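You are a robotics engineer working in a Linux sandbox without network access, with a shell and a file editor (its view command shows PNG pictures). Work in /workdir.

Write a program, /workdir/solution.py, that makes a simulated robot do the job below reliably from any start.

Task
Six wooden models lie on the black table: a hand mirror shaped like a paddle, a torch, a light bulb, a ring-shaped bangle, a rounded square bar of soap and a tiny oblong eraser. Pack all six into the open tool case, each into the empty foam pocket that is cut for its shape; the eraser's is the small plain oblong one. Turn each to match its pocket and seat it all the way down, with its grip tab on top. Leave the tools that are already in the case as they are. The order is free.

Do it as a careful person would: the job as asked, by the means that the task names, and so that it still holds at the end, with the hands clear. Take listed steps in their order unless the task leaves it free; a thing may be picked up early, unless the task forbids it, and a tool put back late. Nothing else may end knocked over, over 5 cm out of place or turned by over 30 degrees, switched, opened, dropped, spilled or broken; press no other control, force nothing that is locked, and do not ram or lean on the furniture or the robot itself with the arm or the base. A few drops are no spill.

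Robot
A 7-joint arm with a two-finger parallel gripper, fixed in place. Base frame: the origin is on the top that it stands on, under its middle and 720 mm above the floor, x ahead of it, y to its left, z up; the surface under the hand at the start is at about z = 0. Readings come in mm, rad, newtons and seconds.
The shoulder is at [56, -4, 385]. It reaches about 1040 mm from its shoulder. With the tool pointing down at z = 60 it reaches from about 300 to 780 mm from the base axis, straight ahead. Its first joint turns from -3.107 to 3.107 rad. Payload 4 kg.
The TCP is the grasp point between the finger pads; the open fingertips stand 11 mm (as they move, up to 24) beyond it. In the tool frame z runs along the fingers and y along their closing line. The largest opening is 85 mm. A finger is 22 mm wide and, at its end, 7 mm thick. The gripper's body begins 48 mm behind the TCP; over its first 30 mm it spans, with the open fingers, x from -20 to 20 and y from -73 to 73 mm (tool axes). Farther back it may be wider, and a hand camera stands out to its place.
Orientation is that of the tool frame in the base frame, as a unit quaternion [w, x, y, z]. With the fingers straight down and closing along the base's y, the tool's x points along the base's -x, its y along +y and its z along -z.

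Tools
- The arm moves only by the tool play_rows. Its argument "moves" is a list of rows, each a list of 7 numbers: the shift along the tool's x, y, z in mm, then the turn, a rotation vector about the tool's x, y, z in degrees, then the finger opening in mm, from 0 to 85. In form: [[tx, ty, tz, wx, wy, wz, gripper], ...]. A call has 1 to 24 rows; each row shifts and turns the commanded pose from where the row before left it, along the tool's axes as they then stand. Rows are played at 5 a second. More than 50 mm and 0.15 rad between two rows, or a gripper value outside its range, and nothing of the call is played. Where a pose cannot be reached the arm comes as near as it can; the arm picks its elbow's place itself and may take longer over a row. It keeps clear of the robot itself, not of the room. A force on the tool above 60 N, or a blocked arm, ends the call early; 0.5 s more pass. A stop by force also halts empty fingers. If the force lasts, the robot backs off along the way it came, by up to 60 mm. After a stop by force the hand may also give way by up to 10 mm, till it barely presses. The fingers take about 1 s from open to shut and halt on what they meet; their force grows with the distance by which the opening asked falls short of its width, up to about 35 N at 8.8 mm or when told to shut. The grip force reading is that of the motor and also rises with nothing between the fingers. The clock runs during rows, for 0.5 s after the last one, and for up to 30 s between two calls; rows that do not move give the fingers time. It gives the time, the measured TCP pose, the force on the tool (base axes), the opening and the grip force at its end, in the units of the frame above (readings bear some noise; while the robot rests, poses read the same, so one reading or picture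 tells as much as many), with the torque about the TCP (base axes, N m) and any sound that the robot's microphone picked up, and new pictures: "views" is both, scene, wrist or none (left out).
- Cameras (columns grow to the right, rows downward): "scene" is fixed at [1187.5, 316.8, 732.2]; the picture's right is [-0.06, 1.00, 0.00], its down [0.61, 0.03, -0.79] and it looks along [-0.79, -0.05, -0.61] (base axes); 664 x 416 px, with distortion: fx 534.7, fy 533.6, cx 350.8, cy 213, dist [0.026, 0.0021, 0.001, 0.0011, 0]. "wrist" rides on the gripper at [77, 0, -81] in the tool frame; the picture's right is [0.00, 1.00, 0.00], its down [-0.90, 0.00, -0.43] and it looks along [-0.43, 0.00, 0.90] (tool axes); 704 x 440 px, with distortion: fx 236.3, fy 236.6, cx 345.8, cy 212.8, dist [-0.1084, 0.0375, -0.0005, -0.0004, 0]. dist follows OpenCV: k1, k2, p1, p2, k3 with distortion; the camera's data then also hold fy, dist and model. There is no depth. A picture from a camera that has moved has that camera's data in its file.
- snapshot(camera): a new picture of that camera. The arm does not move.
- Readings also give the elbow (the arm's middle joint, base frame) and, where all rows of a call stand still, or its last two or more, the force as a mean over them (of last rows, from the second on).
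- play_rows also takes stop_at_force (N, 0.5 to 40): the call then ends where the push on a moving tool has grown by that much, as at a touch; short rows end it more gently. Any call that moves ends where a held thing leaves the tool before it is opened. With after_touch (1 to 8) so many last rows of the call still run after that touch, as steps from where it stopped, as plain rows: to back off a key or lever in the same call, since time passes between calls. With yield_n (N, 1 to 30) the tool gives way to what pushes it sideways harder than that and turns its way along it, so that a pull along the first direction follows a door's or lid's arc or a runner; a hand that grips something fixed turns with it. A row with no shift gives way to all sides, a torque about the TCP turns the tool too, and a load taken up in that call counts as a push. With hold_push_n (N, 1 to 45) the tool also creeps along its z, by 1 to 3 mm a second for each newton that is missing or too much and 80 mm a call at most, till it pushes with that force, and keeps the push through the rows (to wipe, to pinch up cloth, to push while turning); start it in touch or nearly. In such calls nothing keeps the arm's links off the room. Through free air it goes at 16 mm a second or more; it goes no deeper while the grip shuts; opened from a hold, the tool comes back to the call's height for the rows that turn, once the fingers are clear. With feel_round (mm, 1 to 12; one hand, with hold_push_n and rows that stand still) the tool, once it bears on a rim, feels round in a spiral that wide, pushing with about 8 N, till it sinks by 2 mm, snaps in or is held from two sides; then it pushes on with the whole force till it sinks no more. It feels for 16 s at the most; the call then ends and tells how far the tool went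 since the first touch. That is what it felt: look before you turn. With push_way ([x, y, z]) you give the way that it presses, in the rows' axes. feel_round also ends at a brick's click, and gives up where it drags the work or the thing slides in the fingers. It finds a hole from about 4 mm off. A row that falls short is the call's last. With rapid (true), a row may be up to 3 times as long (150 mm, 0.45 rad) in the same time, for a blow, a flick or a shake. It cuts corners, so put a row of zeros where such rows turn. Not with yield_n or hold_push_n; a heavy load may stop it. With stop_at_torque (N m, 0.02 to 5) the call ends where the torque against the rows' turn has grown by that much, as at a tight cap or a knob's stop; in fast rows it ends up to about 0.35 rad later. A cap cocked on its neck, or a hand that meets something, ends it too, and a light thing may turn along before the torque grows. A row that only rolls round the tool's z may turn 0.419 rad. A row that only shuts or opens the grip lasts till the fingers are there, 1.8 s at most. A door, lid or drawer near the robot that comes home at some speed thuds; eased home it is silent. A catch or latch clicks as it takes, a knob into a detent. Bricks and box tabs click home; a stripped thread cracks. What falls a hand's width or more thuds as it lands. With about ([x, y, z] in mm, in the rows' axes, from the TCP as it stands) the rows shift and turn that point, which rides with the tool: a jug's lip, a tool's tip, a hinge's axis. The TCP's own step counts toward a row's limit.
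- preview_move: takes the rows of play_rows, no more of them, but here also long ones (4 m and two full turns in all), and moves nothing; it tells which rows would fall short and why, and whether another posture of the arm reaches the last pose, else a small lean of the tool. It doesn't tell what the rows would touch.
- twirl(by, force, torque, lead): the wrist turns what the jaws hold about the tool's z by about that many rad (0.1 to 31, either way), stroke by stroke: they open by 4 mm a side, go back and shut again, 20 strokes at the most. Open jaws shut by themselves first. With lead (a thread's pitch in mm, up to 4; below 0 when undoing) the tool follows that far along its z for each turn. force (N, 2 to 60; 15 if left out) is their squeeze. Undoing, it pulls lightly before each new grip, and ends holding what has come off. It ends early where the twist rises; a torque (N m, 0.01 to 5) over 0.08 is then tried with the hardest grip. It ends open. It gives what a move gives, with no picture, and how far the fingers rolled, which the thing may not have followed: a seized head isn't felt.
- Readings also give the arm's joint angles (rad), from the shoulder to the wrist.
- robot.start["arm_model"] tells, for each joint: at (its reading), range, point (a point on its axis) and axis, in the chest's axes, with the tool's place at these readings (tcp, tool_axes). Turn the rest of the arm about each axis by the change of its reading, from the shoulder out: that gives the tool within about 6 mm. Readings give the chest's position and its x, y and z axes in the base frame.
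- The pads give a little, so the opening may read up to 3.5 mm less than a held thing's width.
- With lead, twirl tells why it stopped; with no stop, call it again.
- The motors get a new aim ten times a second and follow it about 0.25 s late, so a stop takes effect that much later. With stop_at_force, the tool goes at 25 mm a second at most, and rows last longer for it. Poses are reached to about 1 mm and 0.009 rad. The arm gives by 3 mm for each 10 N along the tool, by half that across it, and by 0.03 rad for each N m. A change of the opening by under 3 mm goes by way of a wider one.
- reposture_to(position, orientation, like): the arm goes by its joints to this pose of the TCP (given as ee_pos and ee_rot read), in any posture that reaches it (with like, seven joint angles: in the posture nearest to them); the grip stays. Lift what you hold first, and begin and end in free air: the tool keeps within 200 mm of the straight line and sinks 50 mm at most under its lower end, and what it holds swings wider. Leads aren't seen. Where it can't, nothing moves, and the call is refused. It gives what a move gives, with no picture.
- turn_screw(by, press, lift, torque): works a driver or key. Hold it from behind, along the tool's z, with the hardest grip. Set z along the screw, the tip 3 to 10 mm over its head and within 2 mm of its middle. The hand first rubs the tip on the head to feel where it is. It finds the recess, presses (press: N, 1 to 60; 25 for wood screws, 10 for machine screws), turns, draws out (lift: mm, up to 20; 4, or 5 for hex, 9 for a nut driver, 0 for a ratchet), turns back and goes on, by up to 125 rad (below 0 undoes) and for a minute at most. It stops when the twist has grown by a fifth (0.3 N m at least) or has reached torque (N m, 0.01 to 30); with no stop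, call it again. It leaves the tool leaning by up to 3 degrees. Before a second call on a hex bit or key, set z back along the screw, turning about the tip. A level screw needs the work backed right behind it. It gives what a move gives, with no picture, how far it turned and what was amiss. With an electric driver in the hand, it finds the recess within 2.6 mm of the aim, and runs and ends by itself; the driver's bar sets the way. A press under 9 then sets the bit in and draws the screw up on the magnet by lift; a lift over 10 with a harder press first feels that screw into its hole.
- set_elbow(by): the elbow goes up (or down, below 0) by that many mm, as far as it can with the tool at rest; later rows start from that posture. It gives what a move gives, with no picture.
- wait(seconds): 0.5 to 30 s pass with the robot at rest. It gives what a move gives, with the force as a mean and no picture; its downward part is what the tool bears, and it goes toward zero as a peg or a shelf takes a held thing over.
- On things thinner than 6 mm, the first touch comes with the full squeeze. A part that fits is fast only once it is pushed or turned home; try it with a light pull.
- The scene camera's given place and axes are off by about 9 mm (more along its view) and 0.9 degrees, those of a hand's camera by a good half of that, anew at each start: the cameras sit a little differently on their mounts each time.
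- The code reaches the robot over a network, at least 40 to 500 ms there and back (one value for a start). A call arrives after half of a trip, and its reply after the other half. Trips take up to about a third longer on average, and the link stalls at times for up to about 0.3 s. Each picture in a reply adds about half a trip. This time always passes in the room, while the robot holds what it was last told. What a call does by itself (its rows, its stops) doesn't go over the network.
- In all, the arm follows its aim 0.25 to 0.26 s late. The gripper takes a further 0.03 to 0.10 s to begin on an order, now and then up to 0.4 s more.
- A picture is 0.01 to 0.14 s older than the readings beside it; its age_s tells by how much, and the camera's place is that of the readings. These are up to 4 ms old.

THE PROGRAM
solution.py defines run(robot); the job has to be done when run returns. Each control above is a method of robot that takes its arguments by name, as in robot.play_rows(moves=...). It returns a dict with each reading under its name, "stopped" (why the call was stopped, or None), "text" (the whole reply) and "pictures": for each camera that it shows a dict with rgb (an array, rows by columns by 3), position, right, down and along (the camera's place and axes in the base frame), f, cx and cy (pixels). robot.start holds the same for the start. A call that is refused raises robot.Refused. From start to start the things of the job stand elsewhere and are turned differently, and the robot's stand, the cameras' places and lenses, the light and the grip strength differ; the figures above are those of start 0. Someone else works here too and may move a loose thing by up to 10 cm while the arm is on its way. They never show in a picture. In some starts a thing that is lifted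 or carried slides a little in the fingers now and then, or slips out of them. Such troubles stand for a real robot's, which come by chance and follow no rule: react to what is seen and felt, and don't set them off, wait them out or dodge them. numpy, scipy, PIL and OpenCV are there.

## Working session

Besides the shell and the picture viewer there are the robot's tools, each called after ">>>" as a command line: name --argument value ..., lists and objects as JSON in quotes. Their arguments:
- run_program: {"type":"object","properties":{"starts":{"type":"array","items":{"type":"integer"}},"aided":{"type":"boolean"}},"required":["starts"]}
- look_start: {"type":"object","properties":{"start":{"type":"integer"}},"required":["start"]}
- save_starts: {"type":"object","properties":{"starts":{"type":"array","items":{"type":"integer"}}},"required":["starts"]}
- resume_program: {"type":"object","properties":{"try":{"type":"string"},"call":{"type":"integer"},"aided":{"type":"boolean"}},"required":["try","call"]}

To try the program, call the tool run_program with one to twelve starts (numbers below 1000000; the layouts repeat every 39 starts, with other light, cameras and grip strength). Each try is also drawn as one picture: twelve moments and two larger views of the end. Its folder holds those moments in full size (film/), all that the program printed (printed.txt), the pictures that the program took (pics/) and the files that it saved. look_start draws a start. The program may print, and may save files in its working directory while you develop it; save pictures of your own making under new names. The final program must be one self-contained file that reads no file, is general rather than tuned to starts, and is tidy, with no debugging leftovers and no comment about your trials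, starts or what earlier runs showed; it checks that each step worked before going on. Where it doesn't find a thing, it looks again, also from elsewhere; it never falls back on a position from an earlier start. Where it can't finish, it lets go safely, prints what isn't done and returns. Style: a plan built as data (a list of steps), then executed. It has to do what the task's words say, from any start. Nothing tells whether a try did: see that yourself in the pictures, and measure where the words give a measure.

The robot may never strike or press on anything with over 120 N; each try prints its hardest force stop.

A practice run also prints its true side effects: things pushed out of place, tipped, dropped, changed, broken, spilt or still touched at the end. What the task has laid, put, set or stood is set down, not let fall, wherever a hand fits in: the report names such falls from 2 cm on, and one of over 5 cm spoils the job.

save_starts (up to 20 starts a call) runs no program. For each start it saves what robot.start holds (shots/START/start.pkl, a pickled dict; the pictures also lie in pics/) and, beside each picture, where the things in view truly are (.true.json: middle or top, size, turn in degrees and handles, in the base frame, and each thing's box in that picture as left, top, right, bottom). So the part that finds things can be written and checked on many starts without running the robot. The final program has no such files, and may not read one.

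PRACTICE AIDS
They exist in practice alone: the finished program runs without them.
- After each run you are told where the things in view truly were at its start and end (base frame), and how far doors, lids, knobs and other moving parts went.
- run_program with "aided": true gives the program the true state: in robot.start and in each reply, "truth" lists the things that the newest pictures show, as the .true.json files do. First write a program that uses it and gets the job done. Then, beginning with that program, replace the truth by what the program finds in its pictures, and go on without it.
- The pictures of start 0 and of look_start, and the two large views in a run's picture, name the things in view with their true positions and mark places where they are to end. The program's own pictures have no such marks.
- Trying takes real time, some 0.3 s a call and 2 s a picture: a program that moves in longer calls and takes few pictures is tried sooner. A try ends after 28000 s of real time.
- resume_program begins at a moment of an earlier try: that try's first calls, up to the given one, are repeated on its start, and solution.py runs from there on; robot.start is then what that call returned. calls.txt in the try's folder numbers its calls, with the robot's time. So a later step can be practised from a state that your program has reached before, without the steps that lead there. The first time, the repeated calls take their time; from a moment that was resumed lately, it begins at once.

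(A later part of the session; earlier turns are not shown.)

>>> run_program --starts '[3930,3932,3933,3934,3935,3936,3937,3938,3970,3939,3940,3941]'

```text
start 3930: the program ran to its end; ended at 4855 s after 1371 calls; force stops 0; side effects: none; picture: runs/041_start3930/film.png
truly, at the start (base frame, mm): wooden hand mirror middle [659.0, 332.0, 18.0], turned 68.0 degrees; mirror pocket top [494.0, -147.0, 189.0], turned 0.0 degrees; wooden bangle middle [224.0, 587.0, 16.0], turned 175.0 degrees; bangle pocket top [486.0, -52.0, 191.0], turned 60.0 degrees; wooden eraser middle [201.0, 268.0, 16.0], turned -151.0 degrees; eraser pocket top [404.0, -97.0, 193.0], turned -90.0 degrees; wooden soap bar middle [288.0, 450.0, 20.0], turned 85.0 degrees; soap pocket top [580.0, -51.0, 185.0], turned -90.0 degrees; wooden light bulb middle [305.0, 351.0, 38.0], turned -120.0 degrees; bulb pocket top [571.0, 29.0, 165.0], turned -128.0 degrees; wooden torch middle [559.0, 667.0, 29.0], turned 30.0 degrees; torch pocket top [642.0, 106.0, 173.0], turned 180.0 degrees; tool case lid middle [513.0, -379.0, 477.0], turned to 93.9 degrees (shut 0.0, open 94.0); wooden perfume bottle middle [307.0, -104.0, 209.0], turned 92.0 degrees; large wooden spanner middle [388.0, 32.0, 211.0], turned 1.0 degrees; perfume bottle cap middle [306.0, -141.0, 197.0], turned 90.0 degrees
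truly, at the end (base frame, mm): wooden hand mirror middle [494.0, -147.0, 207.0], turned 0.0 degrees; mirror pocket top [494.0, -147.0, 189.0], turned 0.0 degrees; wooden bangle middle [485.0, -52.0, 207.0], turned 60.0 degrees; bangle pocket top [486.0, -52.0, 191.0], turned 60.0 degrees; wooden eraser middle [403.0, -97.0, 208.0], turned 90.0 degrees; eraser pocket top [404.0, -97.0, 193.0], turned -90.0 degrees; wooden soap bar middle [581.0, -52.0, 204.0], turned 0.0 degrees; soap pocket top [580.0, -51.0, 185.0], turned -90.0 degrees; wooden light bulb middle [572.0, 28.0, 203.0], turned -128.0 degrees; bulb pocket top [571.0, 29.0, 165.0], turned -128.0 degrees; wooden torch middle [483.0, 426.0, 20.0], turned 26.0 degrees; torch pocket top [642.0, 106.0, 173.0], turned 180.0 degrees; wooden screwdriver middle [376.0, 105.0, 205.0], turned 180.0 degrees; large wooden spanner middle [388.0, 32.0, 211.0], turned 1.0 degrees; near case latch middle [333.0, 226.0, 168.0], turned to 176.0 degrees (shut 0.0, open 176.0); far case latch middle [693.0, 226.0, 168.0], turned to 176.0 degrees (shut 0.0, open 176.0)
truly, parts that move: tool case lid turns from 0 (shut) to 94 (open) degrees: 93.9 at the start, 93.9 to 93.9 on the way, 93.9 at the end; far case latch turns from 0 (shut) to 176 (open) degrees: 176 at the start, 176 to 176 on the way, 176 at the end; near case latch turns from 0 (shut) to 176 (open) degrees: 176 at the start, 176 to 176 on the way, 176 at the end; near stay arm turns from -4 (shut) to 175 (open) degrees: -0 at the start, -0 to -0 on the way, -0 at the end; far stay arm turns from -4 (shut) to 175 (open) degrees: -0 at the start, -0 to -0 on the way, -0 at the end
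pack the torch: it is no longer where it was
pack the torch: it slipped out of the fingers
pack the torch: it slipped out of the fingers
pack the torch: it slipped out of the fingers
pack the torch: it has been moved
pack the torch: it has been moved
pack the torch: it has been moved
pack the torch: it has been moved
pack the torch: it has been moved
pack the torch: it has been moved
pack the torch: it has been moved
pack the torch: it has been moved
pack the torch: it has been moved
pack the torch: it has been moved
pack the torch: it has been moved
pack the mirror: it is no longer where it was
pack the mirror: it is no longer where it was
pack the mirror: it is no longer where it was
pack the mirror: it is no longer where it was
pack the mirror: it is no longer where it was
pack the mirror: it is nowhere to be seen
pack the torch: it has been moved
pack the torch: it has been moved
pack the torch: it has been moved
pack the torch: it has been moved
pack the torch: it has been moved
pack the torch: it has been moved
pack the torch: it has been moved
pack the torch: it has been moved
pack the torch: it has been moved
pack the torch: it has been moved
pack the torch: it has been moved
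pack the torch: it has been moved
pack the torch: it has been moved
pack the torch: it has been moved
pack the torch: it has been moved
pack the torch: it has been moved
pack the torch: it has been moved
pack the torch: it has been moved
pack the torch: it has been moved
pack the torch: it has been moved
pack the torch: it has been moved
pack the torch: it has been moved
pack the torch: it has been moved
pack the torch: it has been moved
pack the torch: it has been moved
pack the torch: it has been moved
pack the torch: it has been moved
pack the torch: it has been moved
pack the torch: it has been moved
pack the torch: it has been moved
pack the torch: it has been moved
pack the torch: it has been moved
Not packed: torch.

start 3932: the program ran to its end; ended at 745 s after 287 calls; force stops 0; side effects: none; picture: runs/041_start3932/film.png
truly, at the start (base frame, mm): wooden hand mirror middle [255.0, 141.0, 18.0], turned 136.0 degrees; mirror pocket top [673.0, 382.0, 189.0], turned 135.0 degrees; wooden bangle middle [721.0, -403.0, 16.0], turned 154.0 degrees; bangle pocket top [612.0, 310.0, 191.0], turned -165.0 degrees; wooden eraser middle [346.0, -123.0, 16.0], turned 21.0 degrees; eraser pocket top [702.0, 283.0, 193.0], turned 45.0 degrees; wooden soap bar middle [161.0, -368.0, 20.0], turned 139.0 degrees; soap pocket top [545.0, 375.0, 185.0], turned 45.0 degrees; wooden light bulb middle [513.0, -202.0, 38.0], turned -58.0 degrees; bulb pocket top [495.0, 312.0, 165.0], turned 7.0 degrees; wooden torch middle [81.0, -252.0, 29.0], turned 45.0 degrees; torch pocket top [391.0, 308.0, 173.0], turned -45.0 degrees; near case latch middle [524.0, 5.0, 168.0], turned to 176.0 degrees (shut 0.0, open 176.0); wooden screwdriver middle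 [579.0, 121.0, 205.0], turned -45.0 degrees
truly, at the end (base frame, mm): wooden hand mirror middle [674.0, 382.0, 207.0], turned 135.0 degrees; mirror pocket top [673.0, 382.0, 189.0], turned 135.0 degrees; wooden bangle middle [613.0, 309.0, 207.0], turned -165.0 degrees; bangle pocket top [612.0, 310.0, 191.0], turned -165.0 degrees; wooden eraser middle [702.0, 283.0, 208.0], turned -135.0 degrees; eraser pocket top [702.0, 283.0, 193.0], turned 45.0 degrees; wooden soap bar middle [544.0, 376.0, 204.0], turned -45.0 degrees; soap pocket top [545.0, 375.0, 185.0], turned 45.0 degrees; wooden light bulb middle [495.0, 314.0, 203.0], turned 7.0 degrees; bulb pocket top [495.0, 312.0, 165.0], turned 7.0 degrees; wooden torch middle [391.0, 310.0, 201.0], turned -45.0 degrees; torch pocket top [391.0, 308.0, 173.0], turned -45.0 degrees; wooden screwdriver middle [579.0, 121.0, 205.0], turned -45.0 degrees; large wooden spanner middle [623.0, 181.0, 211.0], turned 136.0 degrees; far case latch middle [269.0, 260.0, 168.0], turned to 176.0 degrees (shut 0.0, open 176.0); near case latch middle [524.0, 5.0, 168.0], turned to 176.0 degrees (shut 0.0, open 176.0)
truly, parts that move: near case latch turns from 0 (shut) to 176 (open) degrees: 176 at the start, 176 to 176 on the way, 176 at the end; far case latch turns from 0 (shut) to 176 (open) degrees: 176 at the start, 176 to 176 on the way, 176 at the end; red sunglasses left temple turns from 88 (shut) to 0 (open) degrees: -0 at the start, -0 to -0 on the way, -0 at the end; near stay arm turns from -4 (shut) to 175 (open) degrees: -0 at the start, -0 to -0 on the way, -0 at the end
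pack the mirror: the arm finds no clear way
All six models are in their pockets.

start 3933: the program ran to its end; ended at 791 s after 330 calls; force stops 0; side effects: none; picture: runs/041_start3933/film.png
truly, at the start (base frame, mm): wooden hand mirror middle [520.0, 379.0, 18.0], turned 33.0 degrees; mirror pocket top [494.0, -47.0, 189.0], turned 0.0 degrees; wooden bangle middle [3.0, 605.0, 16.0], turned -52.0 degrees; bangle pocket top [486.0, 48.0, 191.0], turned 60.0 degrees; wooden eraser middle [171.0, 592.0, 16.0], turned 27.0 degrees; eraser pocket top [404.0, 3.0, 193.0], turned -90.0 degrees; wooden soap bar middle [445.0, 771.0, 20.0], turned 83.0 degrees; soap pocket top [580.0, 49.0, 185.0], turned -90.0 degrees; wooden light bulb middle [436.0, 591.0, 38.0], turned -142.0 degrees; bulb pocket top [571.0, 129.0, 165.0], turned -128.0 degrees; wooden torch middle [702.0, 555.0, 29.0], turned 88.0 degrees; torch pocket top [642.0, 206.0, 173.0], turned 180.0 degrees; near case latch middle [333.0, 326.0, 168.0], turned to 176.0 degrees (shut 0.0, open 176.0); wooden screwdriver middle [376.0, 205.0, 205.0], turned 180.0 degrees; large wooden spanner middle [388.0, 132.0, 211.0], turned 1.0 degrees; near stay arm middle [188.0, -44.0, 262.0], turned to -0.0 degrees (shut -4.0, open 175.0)
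truly, at the end (base frame, mm): wooden hand mirror middle [494.0, -47.0, 207.0], turned 0.0 degrees; mirror pocket top [494.0, -47.0, 189.0], turned 0.0 degrees; wooden bangle middle [487.0, 48.0, 207.0], turned 59.0 degrees; bangle pocket top [486.0, 48.0, 191.0], turned 60.0 degrees; wooden eraser middle [405.0, 4.0, 208.0], turned -90.0 degrees; eraser pocket top [404.0, 3.0, 193.0], turned -90.0 degrees; wooden soap bar middle [581.0, 50.0, 204.0], turned -90.0 degrees; soap pocket top [580.0, 49.0, 185.0], turned -90.0 degrees; wooden light bulb middle [571.0, 127.0, 203.0], turned -128.0 degrees; bulb pocket top [571.0, 129.0, 165.0], turned -128.0 degrees; wooden torch middle [642.0, 206.0, 201.0], turned -180.0 degrees; torch pocket top [642.0, 206.0, 173.0], turned 180.0 degrees; wooden screwdriver middle [376.0, 205.0, 205.0], turned 180.0 degrees; large wooden spanner middle [388.0, 132.0, 211.0], turned 1.0 degrees; near case latch middle [333.0, 326.0, 168.0], turned to 176.0 degrees (shut 0.0, open 176.0); far case latch middle [693.0, 326.0, 168.0], turned to 176.0 degrees (shut 0.0, open 176.0)
truly, parts that move: near case latch turns from 0 (shut) to 176 (open) degrees: 176 at the start, 176 to 176 on the way, 176 at the end; near stay arm turns from -4 (shut) to 175 (open) degrees: -0 at the start, -0 to -0 on the way, -0 at the end; far case latch turns from 0 (shut) to 176 (open) degrees: 176 at the start, 176 to 176 on the way, 176 at the end; tool case lid turns from 0 (shut) to 94 (open) degrees: 93.9 at the start, 93.9 to 93.9 on the way, 93.9 at the end
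pack the mirror: it slipped out of the fingers
pack the bangle: it slipped out of the fingers
pack the eraser: it slipped out of the fingers
All six models are in their pockets.

start 3934: the program ran to its end; ended at 570 s after 239 calls; force stops 0; side effects: none; picture: runs/041_start3934/film.png
truly, at the start (base frame, mm): wooden hand mirror middle [610.0, 578.0, 18.0], turned -178.0 degrees; mirror pocket top [494.0, 3.0, 189.0], turned 0.0 degrees; wooden bangle middle [313.0, 661.0, 16.0], turned 96.0 degrees; bangle pocket top [486.0, 98.0, 191.0], turned 60.0 degrees; wooden eraser middle [194.0, 758.0, 16.0], turned 145.0 degrees; eraser pocket top [404.0, 53.0, 193.0], turned -90.0 degrees; wooden soap bar middle [197.0, 858.0, 20.0], turned -9.0 degrees; soap pocket top [580.0, 99.0, 185.0], turned -90.0 degrees; wooden light bulb middle [336.0, 458.0, 38.0], turned 112.0 degrees; bulb pocket top [571.0, 179.0, 165.0], turned -128.0 degrees; wooden torch middle [540.0, 746.0, 29.0], turned -127.0 degrees; torch pocket top [642.0, 256.0, 173.0], turned 180.0 degrees; tool case lid middle [513.0, -229.0, 477.0], turned to 93.9 degrees (shut 0.0, open 94.0); perfume bottle cap middle [307.0, 9.0, 197.0], turned 90.0 degrees; wooden perfume bottle middle [307.0, 46.0, 209.0], turned 92.0 degrees; large wooden spanner middle [388.0, 182.0, 211.0], turned 1.0 degrees
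truly, at the end (base frame, mm): wooden hand mirror middle [494.0, 3.0, 207.0], turned 0.0 degrees; mirror pocket top [494.0, 3.0, 189.0], turned 0.0 degrees; wooden bangle middle [485.0, 98.0, 207.0], turned 60.0 degrees; bangle pocket top [486.0, 98.0, 191.0], turned 60.0 degrees; wooden eraser middle [405.0, 54.0, 208.0], turned -90.0 degrees; eraser pocket top [404.0, 53.0, 193.0], turned -90.0 degrees; wooden soap bar middle [580.0, 100.0, 204.0], turned -180.0 degrees; soap pocket top [580.0, 99.0, 185.0], turned -90.0 degrees; wooden light bulb middle [572.0, 177.0, 203.0], turned -129.0 degrees; bulb pocket top [571.0, 179.0, 165.0], turned -128.0 degrees; wooden torch middle [644.0, 257.0, 201.0], turned 180.0 degrees; torch pocket top [642.0, 256.0, 173.0], turned 180.0 degrees; wooden screwdriver middle [376.0, 255.0, 205.0], turned 180.0 degrees; large wooden spanner middle [388.0, 182.0, 211.0], turned 1.0 degrees; near case latch middle [333.0, 376.0, 168.0], turned to 176.0 degrees (shut 0.0, open 176.0); far case latch middle [693.0, 376.0, 168.0], turned to 176.0 degrees (shut 0.0, open 176.0)
truly, parts that move: tool case lid turns from 0 (shut) to 94 (open) degrees: 93.9 at the start, 93.9 to 93.9 on the way, 93.9 at the end; near case latch turns from 0 (shut) to 176 (open) degrees: 176 at the start, 176 to 176 on the way, 176 at the end; far case latch turns from 0 (shut) to 176 (open) degrees: 176 at the start, 176 to 176 on the way, 176 at the end; far stay arm turns from -4 (shut) to 175 (open) degrees: -0 at the start, -0 to -0 on the way, -0 at the end
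All six models are in their pockets.

start 3935: the program ran to its end; ended at 594 s after 273 calls; force stops 0; side effects: none; picture: runs/041_start3935/film.png
truly, at the start (base frame, mm): wooden hand mirror middle [638.0, 370.0, 18.0], turned 154.0 degrees; mirror pocket top [494.0, -47.0, 189.0], turned 0.0 degrees; wooden bangle middle [277.0, 610.0, 16.0], turned 53.0 degrees; bangle pocket top [486.0, 48.0, 191.0], turned 60.0 degrees; wooden eraser middle [186.0, 519.0, 16.0], turned 76.0 degrees; eraser pocket top [404.0, 3.0, 193.0], turned -90.0 degrees; wooden soap bar middle [260.0, 776.0, 20.0], turned -38.0 degrees; soap pocket top [580.0, 49.0, 185.0], turned -90.0 degrees; wooden light bulb middle [352.0, 499.0, 38.0], turned 34.0 degrees; bulb pocket top [571.0, 129.0, 165.0], turned -128.0 degrees; wooden torch middle [598.0, 752.0, 29.0], turned -126.0 degrees; torch pocket top [642.0, 206.0, 173.0], turned 180.0 degrees; large wooden spanner middle [388.0, 132.0, 211.0], turned 1.0 degrees; wooden perfume bottle middle [307.0, -4.0, 209.0], turned 92.0 degrees; near stay arm middle [188.0, -44.0, 262.0], turned to -0.0 degrees (shut -4.0, open 175.0); near stay link middle [192.0, -166.0, 357.0], turned to -0.0 degrees (shut 0.0, open 178.0)
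truly, at the end (base frame, mm): wooden hand mirror middle [493.0, -47.0, 207.0], turned 0.0 degrees; mirror pocket top [494.0, -47.0, 189.0], turned 0.0 degrees; wooden bangle middle [486.0, 48.0, 207.0], turned 60.0 degrees; bangle pocket top [486.0, 48.0, 191.0], turned 60.0 degrees; wooden eraser middle [405.0, 3.0, 208.0], turned 90.0 degrees; eraser pocket top [404.0, 3.0, 193.0], turned -90.0 degrees; wooden soap bar middle [580.0, 49.0, 204.0], turned 180.0 degrees; soap pocket top [580.0, 49.0, 185.0], turned -90.0 degrees; wooden light bulb middle [572.0, 127.0, 203.0], turned -128.0 degrees; bulb pocket top [571.0, 129.0, 165.0], turned -128.0 degrees; wooden torch middle [642.0, 205.0, 201.0], turned -180.0 degrees; torch pocket top [642.0, 206.0, 173.0], turned 180.0 degrees; wooden screwdriver middle [376.0, 205.0, 205.0], turned 180.0 degrees; large wooden spanner middle [388.0, 132.0, 211.0], turned 1.0 degrees; near case latch middle [333.0, 326.0, 168.0], turned to 176.0 degrees (shut 0.0, open 176.0); far case latch middle [693.0, 326.0, 168.0], turned to 176.0 degrees (shut 0.0, open 176.0)
truly, parts that move: near stay arm turns from -4 (shut) to 175 (open) degrees: -0 at the start, -0 to -0 on the way, -0 at the end; near stay link turns from 0 (shut) to 178 (open) degrees: -0 at the start, -0 to -0 on the way, -0 at the end; far case latch turns from 0 (shut) to 176 (open) degrees: 176 at the start, 176 to 176 on the way, 176 at the end; near case latch turns from 0 (shut) to 176 (open) degrees: 176 at the start, 176 to 176 on the way, 176 at the end
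All six models are in their pockets.

start 3936: the program ran to its end; ended at 754 s after 300 calls; force stops 0; side effects: none; picture: runs/041_start3936/film.png
truly, at the start (base frame, mm): wooden hand mirror middle [720.0, 513.0, 18.0], turned 87.0 degrees; mirror pocket top [494.0, -47.0, 189.0], turned 0.0 degrees; wooden bangle middle [33.0, 557.0, 16.0], turned -168.0 degrees; bangle pocket top [486.0, 48.0, 191.0], turned 60.0 degrees; wooden eraser middle [162.0, 748.0, 16.0], turned 152.0 degrees; eraser pocket top [404.0, 3.0, 193.0], turned -90.0 degrees; wooden soap bar middle [295.0, 801.0, 20.0], turned -109.0 degrees; soap pocket top [580.0, 49.0, 185.0], turned -90.0 degrees; wooden light bulb middle [336.0, 476.0, 38.0], turned 138.0 degrees; bulb pocket top [571.0, 129.0, 165.0], turned -128.0 degrees; wooden torch middle [641.0, 760.0, 29.0], turned -90.0 degrees; torch pocket top [642.0, 206.0, 173.0], turned 180.0 degrees; large wooden spanner middle [388.0, 132.0, 211.0], turned 1.0 degrees; wooden screwdriver middle [376.0, 205.0, 205.0], turned 180.0 degrees; wooden perfume bottle middle [307.0, -4.0, 209.0], turned 92.0 degrees; perfume bottle cap middle [307.0, -41.0, 197.0], turned 90.0 degrees
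truly, at the end (base frame, mm): wooden hand mirror middle [493.0, -46.0, 207.0], turned 0.0 degrees; mirror pocket top [494.0, -47.0, 189.0], turned 0.0 degrees; wooden bangle middle [486.0, 47.0, 207.0], turned 60.0 degrees; bangle pocket top [486.0, 48.0, 191.0], turned 60.0 degrees; wooden eraser middle [403.0, 3.0, 208.0], turned -90.0 degrees; eraser pocket top [404.0, 3.0, 193.0], turned -90.0 degrees; wooden soap bar middle [580.0, 51.0, 204.0], turned -180.0 degrees; soap pocket top [580.0, 49.0, 185.0], turned -90.0 degrees; wooden light bulb middle [572.0, 127.0, 203.0], turned -128.0 degrees; bulb pocket top [571.0, 129.0, 165.0], turned -128.0 degrees; wooden torch middle [642.0, 204.0, 201.0], turned 180.0 degrees; torch pocket top [642.0, 206.0, 173.0], turned 180.0 degrees; wooden screwdriver middle [376.0, 205.0, 205.0], turned 180.0 degrees; large wooden spanner middle [388.0, 132.0, 211.0], turned 1.0 degrees; near case latch middle [333.0, 326.0, 168.0], turned to 176.0 degrees (shut 0.0, open 176.0); far case latch middle [693.0, 326.0, 168.0], turned to 176.0 degrees (shut 0.0, open 176.0)
truly, parts that move: near case latch turns from 0 (shut) to 176 (open) degrees: 176 at the start, 176 to 176 on the way, 176 at the end; far case latch turns from 0 (shut) to 176 (open) degrees: 176 at the start, 176 to 176 on the way, 176 at the end; red sunglasses left temple turns from 88 (shut) to 0 (open) degrees: -0 at the start, -0 to -0 on the way, -0 at the end
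pack the soap: it is no longer where it was
pack the eraser: it has slid in the fingers
All six models are in their pockets.

start 3937: the program ran to its end; ended at 655 s after 276 calls; force stops 0; side effects: none; picture: runs/041_start3937/film.png
truly, at the start (base frame, mm): wooden hand mirror middle [602.0, 400.0, 18.0], turned 10.0 degrees; mirror pocket top [494.0, -96.0, 189.0], turned 0.0 degrees; wooden bangle middle [162.0, 362.0, 16.0], turned 81.0 degrees; bangle pocket top [486.0, -2.0, 191.0], turned 60.0 degrees; wooden eraser middle [224.0, 439.0, 16.0], turned -64.0 degrees; eraser pocket top [404.0, -47.0, 193.0], turned -90.0 degrees; wooden soap bar middle [307.0, 674.0, 20.0], turned 90.0 degrees; soap pocket top [580.0, -1.0, 185.0], turned -90.0 degrees; wooden light bulb middle [304.0, 442.0, 38.0], turned 52.0 degrees; bulb pocket top [571.0, 79.0, 165.0], turned -128.0 degrees; wooden torch middle [608.0, 762.0, 29.0], turned 117.0 degrees; torch pocket top [642.0, 156.0, 173.0], turned 180.0 degrees; wooden screwdriver middle [376.0, 155.0, 205.0], turned 180.0 degrees; large wooden spanner middle [388.0, 82.0, 211.0], turned 1.0 degrees; near case latch middle [333.0, 276.0, 168.0], turned to 176.0 degrees (shut 0.0, open 176.0); far case latch middle [693.0, 276.0, 168.0], turned to 176.0 degrees (shut 0.0, open 176.0)
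truly, at the end (base frame, mm): wooden hand mirror middle [494.0, -96.0, 207.0], turned 0.0 degrees; mirror pocket top [494.0, -96.0, 189.0], turned 0.0 degrees; wooden bangle middle [485.0, -2.0, 207.0], turned 60.0 degrees; bangle pocket top [486.0, -2.0, 191.0], turned 60.0 degrees; wooden eraser middle [405.0, -47.0, 208.0], turned -90.0 degrees; eraser pocket top [404.0, -47.0, 193.0], turned -90.0 degrees; wooden soap bar middle [580.0, -1.0, 204.0], turned -91.0 degrees; soap pocket top [580.0, -1.0, 185.0], turned -90.0 degrees; wooden light bulb middle [572.0, 78.0, 203.0], turned -128.0 degrees; bulb pocket top [571.0, 79.0, 165.0], turned -128.0 degrees; wooden torch middle [642.0, 155.0, 201.0], turned 180.0 degrees; torch pocket top [642.0, 156.0, 173.0], turned 180.0 degrees; wooden screwdriver middle [376.0, 155.0, 205.0], turned 180.0 degrees; large wooden spanner middle [388.0, 82.0, 211.0], turned 1.0 degrees; near case latch middle [333.0, 276.0, 168.0], turned to 176.0 degrees (shut 0.0, open 176.0); far case latch middle [693.0, 276.0, 168.0], turned to 176.0 degrees (shut 0.0, open 176.0)
truly, parts that move: near case latch turns from 0 (shut) to 176 (open) degrees: 176 at the start, 176 to 176 on the way, 176 at the end; far case latch turns from 0 (shut) to 176 (open) degrees: 176 at the start, 176 to 176 on the way, 176 at the end; far stay arm turns from -4 (shut) to 175 (open) degrees: -0 at the start, -0 to -0 on the way, -0 at the end; far stay link turns from 0 (shut) to 178 (open) degrees: -0 at the start, -0 to -0 on the way, -0 at the end
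pack the mirror: it slipped out of the fingers
pack the mirror: it has been moved
All six models are in their pockets.

start 3938: the program ran to its end; ended at 808 s after 321 calls; force stops 0; side effects: none; picture: runs/041_start3938/film.png
truly, at the start (base frame, mm): wooden hand mirror middle [601.0, 175.0, 18.0], turned -99.0 degrees; mirror pocket top [877.0, -179.0, 189.0], turned 45.0 degrees; wooden bangle middle [103.0, -234.0, 16.0], turned -93.0 degrees; bangle pocket top [805.0, -117.0, 191.0], turned 105.0 degrees; wooden eraser middle [217.0, 179.0, 16.0], turned 25.0 degrees; eraser pocket top [778.0, -207.0, 193.0], turned -45.0 degrees; wooden soap bar middle [225.0, 310.0, 20.0], turned 149.0 degrees; soap pocket top [870.0, -50.0, 185.0], turned -45.0 degrees; wooden light bulb middle [396.0, 77.0, 38.0], turned 93.0 degrees; bulb pocket top [807.0, 0.0, 165.0], turned -83.0 degrees; wooden torch middle [358.0, 422.0, 29.0], turned -2.0 degrees; torch pocket top [803.0, 104.0, 173.0], turned -135.0 degrees; near case latch middle [500.0, -29.0, 168.0], turned to 176.0 degrees (shut 0.0, open 176.0); wooden screwdriver middle [616.0, -84.0, 205.0], turned -135.0 degrees; far case latch middle [755.0, 226.0, 168.0], turned to 176.0 degrees (shut 0.0, open 176.0); large wooden spanner middle [676.0, -128.0, 211.0], turned 46.0 degrees
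truly, at the end (base frame, mm): wooden hand mirror middle [877.0, -179.0, 207.0], turned 45.0 degrees; mirror pocket top [877.0, -179.0, 189.0], turned 45.0 degrees; wooden bangle middle [805.0, -118.0, 207.0], turned 105.0 degrees; bangle pocket top [805.0, -117.0, 191.0], turned 105.0 degrees; wooden eraser middle [779.0, -207.0, 208.0], turned 135.0 degrees; eraser pocket top [778.0, -207.0, 193.0], turned -45.0 degrees; wooden soap bar middle [870.0, -50.0, 204.0], turned 45.0 degrees; soap pocket top [870.0, -50.0, 185.0], turned -45.0 degrees; wooden light bulb middle [810.0, 2.0, 203.0], turned -84.0 degrees; bulb pocket top [807.0, 0.0, 165.0], turned -83.0 degrees; wooden torch middle [803.0, 105.0, 201.0], turned -135.0 degrees; torch pocket top [803.0, 104.0, 173.0], turned -135.0 degrees; wooden screwdriver middle [616.0, -84.0, 205.0], turned -135.0 degrees; near case latch middle [500.0, -29.0, 168.0], turned to 176.0 degrees (shut 0.0, open 176.0); large wooden spanner middle [676.0, -128.0, 211.0], turned 46.0 degrees; wooden perfume bottle middle [714.0, -281.0, 209.0], turned 137.0 degrees
truly, parts that move: near case latch turns from 0 (shut) to 176 (open) degrees: 176 at the start, 176 to 176 on the way, 176 at the end; far case latch turns from 0 (shut) to 176 (open) degrees: 176 at the start, 176 to 176 on the way, 176 at the end; red sunglasses left temple turns from 88 (shut) to 0 (open) degrees: -0 at the start, -0 to -0 on the way, -0 at the end; near stay arm turns from -4 (shut) to 175 (open) degrees: -0 at the start, -0 to -0 on the way, -0 at the end; red sunglasses right temple turns from 88 (shut) to 0 (open) degrees: 0 at the start, 0 to 0 on the way, 0 at the end; tool case lid turns from 0 (shut) to 94 (open) degrees: 93.9 at the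 start, 93.9 to 93.9 on the way, 93.9 at the end; near stay link turns from 0 (shut) to 178 (open) degrees: -0 at the start, -0 to -0 on the way, -0 at the end
pack the soap: it has slid in the fingers
All six models are in their pockets.

start 3970: the program ran to its end; ended at 893 s after 342 calls; force stops 0; side effects: none; picture: runs/041_start3970/film.png
truly, at the start (base frame, mm): wooden hand mirror middle [430.0, 17.0, 68.0], turned 80.0 degrees; mirror pocket top [500.0, -352.0, 200.0], turned 0.0 degrees; wooden bangle middle [157.0, 353.0, 16.0], turned -146.0 degrees; bangle pocket top [492.0, -257.0, 203.0], turned 60.0 degrees; wooden eraser middle [268.0, 503.0, 16.0], turned 137.0 degrees; eraser pocket top [410.0, -302.0, 202.0], turned -90.0 degrees; wooden soap bar middle [411.0, 480.0, 20.0], turned -151.0 degrees; soap pocket top [586.0, -256.0, 200.0], turned -90.0 degrees; wooden light bulb middle [280.0, 288.0, 38.0], turned 168.0 degrees; bulb pocket top [578.0, -175.0, 181.0], turned -128.0 degrees; wooden torch middle [628.0, 194.0, 29.0], turned 75.0 degrees; torch pocket top [648.0, -99.0, 192.0], turned -180.0 degrees; near case latch middle [339.0, 21.0, 181.0], turned to 176.0 degrees (shut 0.0, open 176.0); wooden screwdriver middle [380.0, -102.0, 217.0], turned 179.0 degrees; large wooden spanner middle [393.0, -174.0, 222.0], turned 1.0 degrees; far case latch middle [699.0, 21.0, 192.0], turned to 176.0 degrees (shut 0.0, open 176.0)
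truly, at the end (base frame, mm): wooden hand mirror middle [500.0, -350.0, 216.0], turned 1.0 degrees; mirror pocket top [501.0, -349.0, 198.0], turned 0.0 degrees; wooden bangle middle [493.0, -254.0, 216.0], turned 60.0 degrees; bangle pocket top [493.0, -255.0, 200.0], turned 60.0 degrees; wooden eraser middle [410.0, -298.0, 215.0], turned 90.0 degrees; eraser pocket top [411.0, -299.0, 199.0], turned -90.0 degrees; wooden soap bar middle [587.0, -253.0, 216.0], turned 90.0 degrees; soap pocket top [587.0, -253.0, 197.0], turned -90.0 degrees; wooden light bulb middle [578.0, -176.0, 214.0], turned -129.0 degrees; bulb pocket top [578.0, -173.0, 176.0], turned -128.0 degrees; wooden torch middle [649.0, -99.0, 215.0], turned 180.0 degrees; torch pocket top [649.0, -97.0, 186.0], turned -180.0 degrees; large wooden spanner middle [393.0, -172.0, 217.0], turned 1.0 degrees; wooden screwdriver middle [381.0, -101.0, 211.0], turned 179.0 degrees; wooden perfume bottle middle [314.0, -304.0, 212.0], turned 0.0 degrees; perfume bottle cap middle [315.0, -341.0, 200.0], turned 0.0 degrees
truly, parts that move: near case latch turns from 0 (shut) to 176 (open) degrees: 176 at the start, 176 to 176 on the way, 176 at the end; far case latch turns from 0 (shut) to 176 (open) degrees: 176 at the start, 176 to 176 on the way, 176 at the end; near stay arm turns from -4 (shut) to 175 (open) degrees: -0 at the start, -0 to -0 on the way, -0 at the end; red sunglasses right temple turns from 88 (shut) to 0 (open) degrees: 0 at the start, 0 to 0 on the way, 0 at the end; red sunglasses left temple turns from 88 (shut) to 0 (open) degrees: -0 at the start, -0 to -0 on the way, -0 at the end
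pack the mirror: it had to be drawn into the open first
All six models are in their pockets.

start 3939: the program ran to its end; ended at 577 s after 251 calls; force stops 0; side effects: none; picture: runs/041_start3939/film.png
truly, at the start (base frame, mm): wooden hand mirror middle [505.0, 382.0, 18.0], turned 18.0 degrees; mirror pocket top [494.0, -97.0, 189.0], turned 0.0 degrees; wooden bangle middle [144.0, 363.0, 16.0], turned 130.0 degrees; bangle pocket top [486.0, -2.0, 191.0], turned 60.0 degrees; wooden eraser middle [319.0, 531.0, 16.0], turned 84.0 degrees; eraser pocket top [404.0, -47.0, 193.0], turned -90.0 degrees; wooden soap bar middle [381.0, 700.0, 20.0], turned -30.0 degrees; soap pocket top [580.0, -1.0, 185.0], turned -90.0 degrees; wooden light bulb middle [288.0, 346.0, 38.0], turned 133.0 degrees; bulb pocket top [571.0, 79.0, 165.0], turned -128.0 degrees; wooden torch middle [599.0, 609.0, 29.0], turned 18.0 degrees; torch pocket top [642.0, 156.0, 173.0], turned 180.0 degrees; large wooden spanner middle [388.0, 82.0, 211.0], turned 1.0 degrees; wooden perfume bottle middle [307.0, -54.0, 209.0], turned 92.0 degrees; perfume bottle cap middle [307.0, -91.0, 197.0], turned 90.0 degrees; near stay arm middle [188.0, -94.0, 262.0], turned to -0.0 degrees (shut -4.0, open 175.0)
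truly, at the end (base frame, mm): wooden hand mirror middle [494.0, -97.0, 207.0], turned 0.0 degrees; mirror pocket top [494.0, -97.0, 189.0], turned 0.0 degrees; wooden bangle middle [486.0, -2.0, 207.0], turned 60.0 degrees; bangle pocket top [486.0, -2.0, 191.0], turned 60.0 degrees; wooden eraser middle [406.0, -46.0, 208.0], turned 90.0 degrees; eraser pocket top [404.0, -47.0, 193.0], turned -90.0 degrees; wooden soap bar middle [581.0, -1.0, 204.0], turned 180.0 degrees; soap pocket top [580.0, -1.0, 185.0], turned -90.0 degrees; wooden light bulb middle [572.0, 77.0, 203.0], turned -128.0 degrees; bulb pocket top [571.0, 79.0, 165.0], turned -128.0 degrees; wooden torch middle [643.0, 155.0, 201.0], turned 180.0 degrees; torch pocket top [642.0, 156.0, 173.0], turned 180.0 degrees; wooden screwdriver middle [376.0, 155.0, 205.0], turned 180.0 degrees; large wooden spanner middle [388.0, 82.0, 211.0], turned 1.0 degrees; near case latch middle [333.0, 276.0, 168.0], turned to 176.0 degrees (shut 0.0, open 176.0); far case latch middle [693.0, 276.0, 168.0], turned to 176.0 degrees (shut 0.0, open 176.0)
truly, parts that move: near stay arm turns from -4 (shut) to 175 (open) degrees: -0 at the start, -0 to -0 on the way, -0 at the end; tool case lid turns from 0 (shut) to 94 (open) degrees: 93.9 at the start, 93.9 to 93.9 on the way, 93.9 at the end; near stay link turns from 0 (shut) to 178 (open) degrees: -0 at the start, -0 to -0 on the way, -0 at the end; near case latch turns from 0 (shut) to 176 (open) degrees: 176 at the start, 176 to 176 on the way, 176 at the end; far case latch turns from 0 (shut) to 176 (open) degrees: 176 at the start, 176 to 176 on the way, 176 at the end
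All six models are in their pockets.

start 3940: the program ran to its end; ended at 738 s after 286 calls; force stops 0; side effects: none; picture: runs/041_start3940/film.png
truly, at the start (base frame, mm): wooden hand mirror middle [566.0, 466.0, 18.0], turned 152.0 degrees; mirror pocket top [494.0, 3.0, 189.0], turned 0.0 degrees; wooden bangle middle [32.0, 386.0, 16.0], turned -162.0 degrees; bangle pocket top [486.0, 98.0, 191.0], turned 60.0 degrees; wooden eraser middle [302.0, 728.0, 16.0], turned 77.0 degrees; eraser pocket top [404.0, 53.0, 193.0], turned -90.0 degrees; wooden soap bar middle [203.0, 743.0, 20.0], turned -119.0 degrees; soap pocket top [580.0, 99.0, 185.0], turned -90.0 degrees; wooden light bulb middle [219.0, 515.0, 38.0], turned 131.0 degrees; bulb pocket top [571.0, 179.0, 165.0], turned -128.0 degrees; wooden torch middle [407.0, 783.0, 29.0], turned 90.0 degrees; torch pocket top [642.0, 256.0, 173.0], turned 180.0 degrees; near stay link middle [192.0, -116.0, 357.0], turned to -0.0 degrees (shut 0.0, open 178.0); near stay arm middle [188.0, 6.0, 262.0], turned to -0.0 degrees (shut -4.0, open 175.0); wooden perfume bottle middle [307.0, 46.0, 209.0], turned 92.0 degrees; large wooden spanner middle [388.0, 182.0, 211.0], turned 1.0 degrees
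truly, at the end (base frame, mm): wooden hand mirror middle [494.0, 3.0, 207.0], turned 1.0 degrees; mirror pocket top [494.0, 3.0, 189.0], turned 0.0 degrees; wooden bangle middle [486.0, 98.0, 207.0], turned 60.0 degrees; bangle pocket top [486.0, 98.0, 191.0], turned 60.0 degrees; wooden eraser middle [404.0, 54.0, 208.0], turned -89.0 degrees; eraser pocket top [404.0, 53.0, 193.0], turned -90.0 degrees; wooden soap bar middle [580.0, 100.0, 204.0], turned 90.0 degrees; soap pocket top [580.0, 99.0, 185.0], turned -90.0 degrees; wooden light bulb middle [572.0, 177.0, 203.0], turned -128.0 degrees; bulb pocket top [571.0, 179.0, 165.0], turned -128.0 degrees; wooden torch middle [643.0, 255.0, 201.0], turned 180.0 degrees; torch pocket top [642.0, 256.0, 173.0], turned 180.0 degrees; wooden screwdriver middle [376.0, 255.0, 205.0], turned 180.0 degrees; large wooden spanner middle [388.0, 182.0, 211.0], turned 1.0 degrees; near case latch middle [333.0, 376.0, 168.0], turned to 176.0 degrees (shut 0.0, open 176.0); wooden perfume bottle middle [307.0, 46.0, 209.0], turned 92.0 degrees
truly, parts that move: near stay link turns from 0 (shut) to 178 (open) degrees: -0 at the start, -0 to -0 on the way, -0 at the end; near stay arm turns from -4 (shut) to 175 (open) degrees: -0 at the start, -0 to -0 on the way, -0 at the end; tool case lid turns from 0 (shut) to 94 (open) degrees: 93.9 at the start, 93.9 to 93.9 on the way, 93.9 at the end; near case latch turns from 0 (shut) to 176 (open) degrees: 176 at the start, 176 to 176 on the way, 176 at the end; far case latch turns from 0 (shut) to 176 (open) degrees: 176 at the start, 176 to 176 on the way, 176 at the end
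pack the soap: it is no longer where it was
All six models are in their pockets.

start 3941: the program ran to its end; ended at 603 s after 259 calls; force stops 0; side effects: none; picture: runs/041_start3941/film.png
truly, at the start (base frame, mm): wooden hand mirror middle [421.0, 266.0, 18.0], turned 123.0 degrees; mirror pocket top [736.0, -37.0, 189.0], turned 45.0 degrees; wooden bangle middle [268.0, -137.0, 16.0], turned -39.0 degrees; bangle pocket top [664.0, 24.0, 191.0], turned 105.0 degrees; wooden eraser middle [33.0, 392.0, 16.0], turned -70.0 degrees; eraser pocket top [637.0, -65.0, 193.0], turned -45.0 degrees; wooden soap bar middle [123.0, 440.0, 20.0], turned 122.0 degrees; soap pocket top [729.0, 92.0, 185.0], turned -45.0 degrees; wooden light bulb middle [18.0, 259.0, 38.0], turned 162.0 degrees; bulb pocket top [666.0, 142.0, 165.0], turned -83.0 degrees; wooden torch middle [296.0, 455.0, 29.0], turned 24.0 degrees; torch pocket top [662.0, 246.0, 173.0], turned -135.0 degrees; near case latch middle [358.0, 112.0, 168.0], turned to 176.0 degrees (shut 0.0, open 176.0); wooden screwdriver middle [474.0, 57.0, 205.0], turned -135.0 degrees
truly, at the end (base frame, mm): wooden hand mirror middle [736.0, -37.0, 207.0], turned 45.0 degrees; mirror pocket top [736.0, -37.0, 189.0], turned 45.0 degrees; wooden bangle middle [663.0, 25.0, 207.0], turned 105.0 degrees; bangle pocket top [664.0, 24.0, 191.0], turned 105.0 degrees; wooden eraser middle [637.0, -65.0, 208.0], turned 135.0 degrees; eraser pocket top [637.0, -65.0, 193.0], turned -45.0 degrees; wooden soap bar middle [730.0, 92.0, 204.0], turned 135.0 degrees; soap pocket top [729.0, 92.0, 185.0], turned -45.0 degrees; wooden light bulb middle [668.0, 142.0, 203.0], turned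 -84.0 degrees; bulb pocket top [666.0, 142.0, 165.0], turned -83.0 degrees; wooden torch middle [663.0, 247.0, 201.0], turned -135.0 degrees; torch pocket top [662.0, 246.0, 173.0], turned -135.0 degrees; wooden screwdriver middle [474.0, 57.0, 205.0], turned -135.0 degrees; large wooden spanner middle [534.0, 14.0, 211.0], turned 46.0 degrees; near case latch middle [358.0, 112.0, 168.0], turned to 176.0 degrees (shut 0.0, open 176.0); far case latch middle [613.0, 367.0, 168.0], turned to 176.0 degrees (shut 0.0, open 176.0)
truly, parts that move: near case latch turns from 0 (shut) to 176 (open) degrees: 176 at the start, 176 to 176 on the way, 176 at the end; far case latch turns from 0 (shut) to 176 (open) degrees: 176 at the start, 176 to 176 on the way, 176 at the end; near stay arm turns from -4 (shut) to 175 (open) degrees: -0 at the start, -0 to -0 on the way, -0 at the end; near stay link turns from 0 (shut) to 178 (open) degrees: -0 at the start, -0 to -0 on the way, -0 at the end; tool case lid turns from 0 (shut) to 94 (open) degrees: 93.9 at the start, 93.9 to 93.9 on the way, 93.9 at the end; far stay link turns from 0 (shut) to 178 (open) degrees: -0 at the start, -0 to -0 on the way, -0 at the end
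pack the torch: the fingers shut to 0 mm instead of 7 mm
All six models are in their pockets.
```

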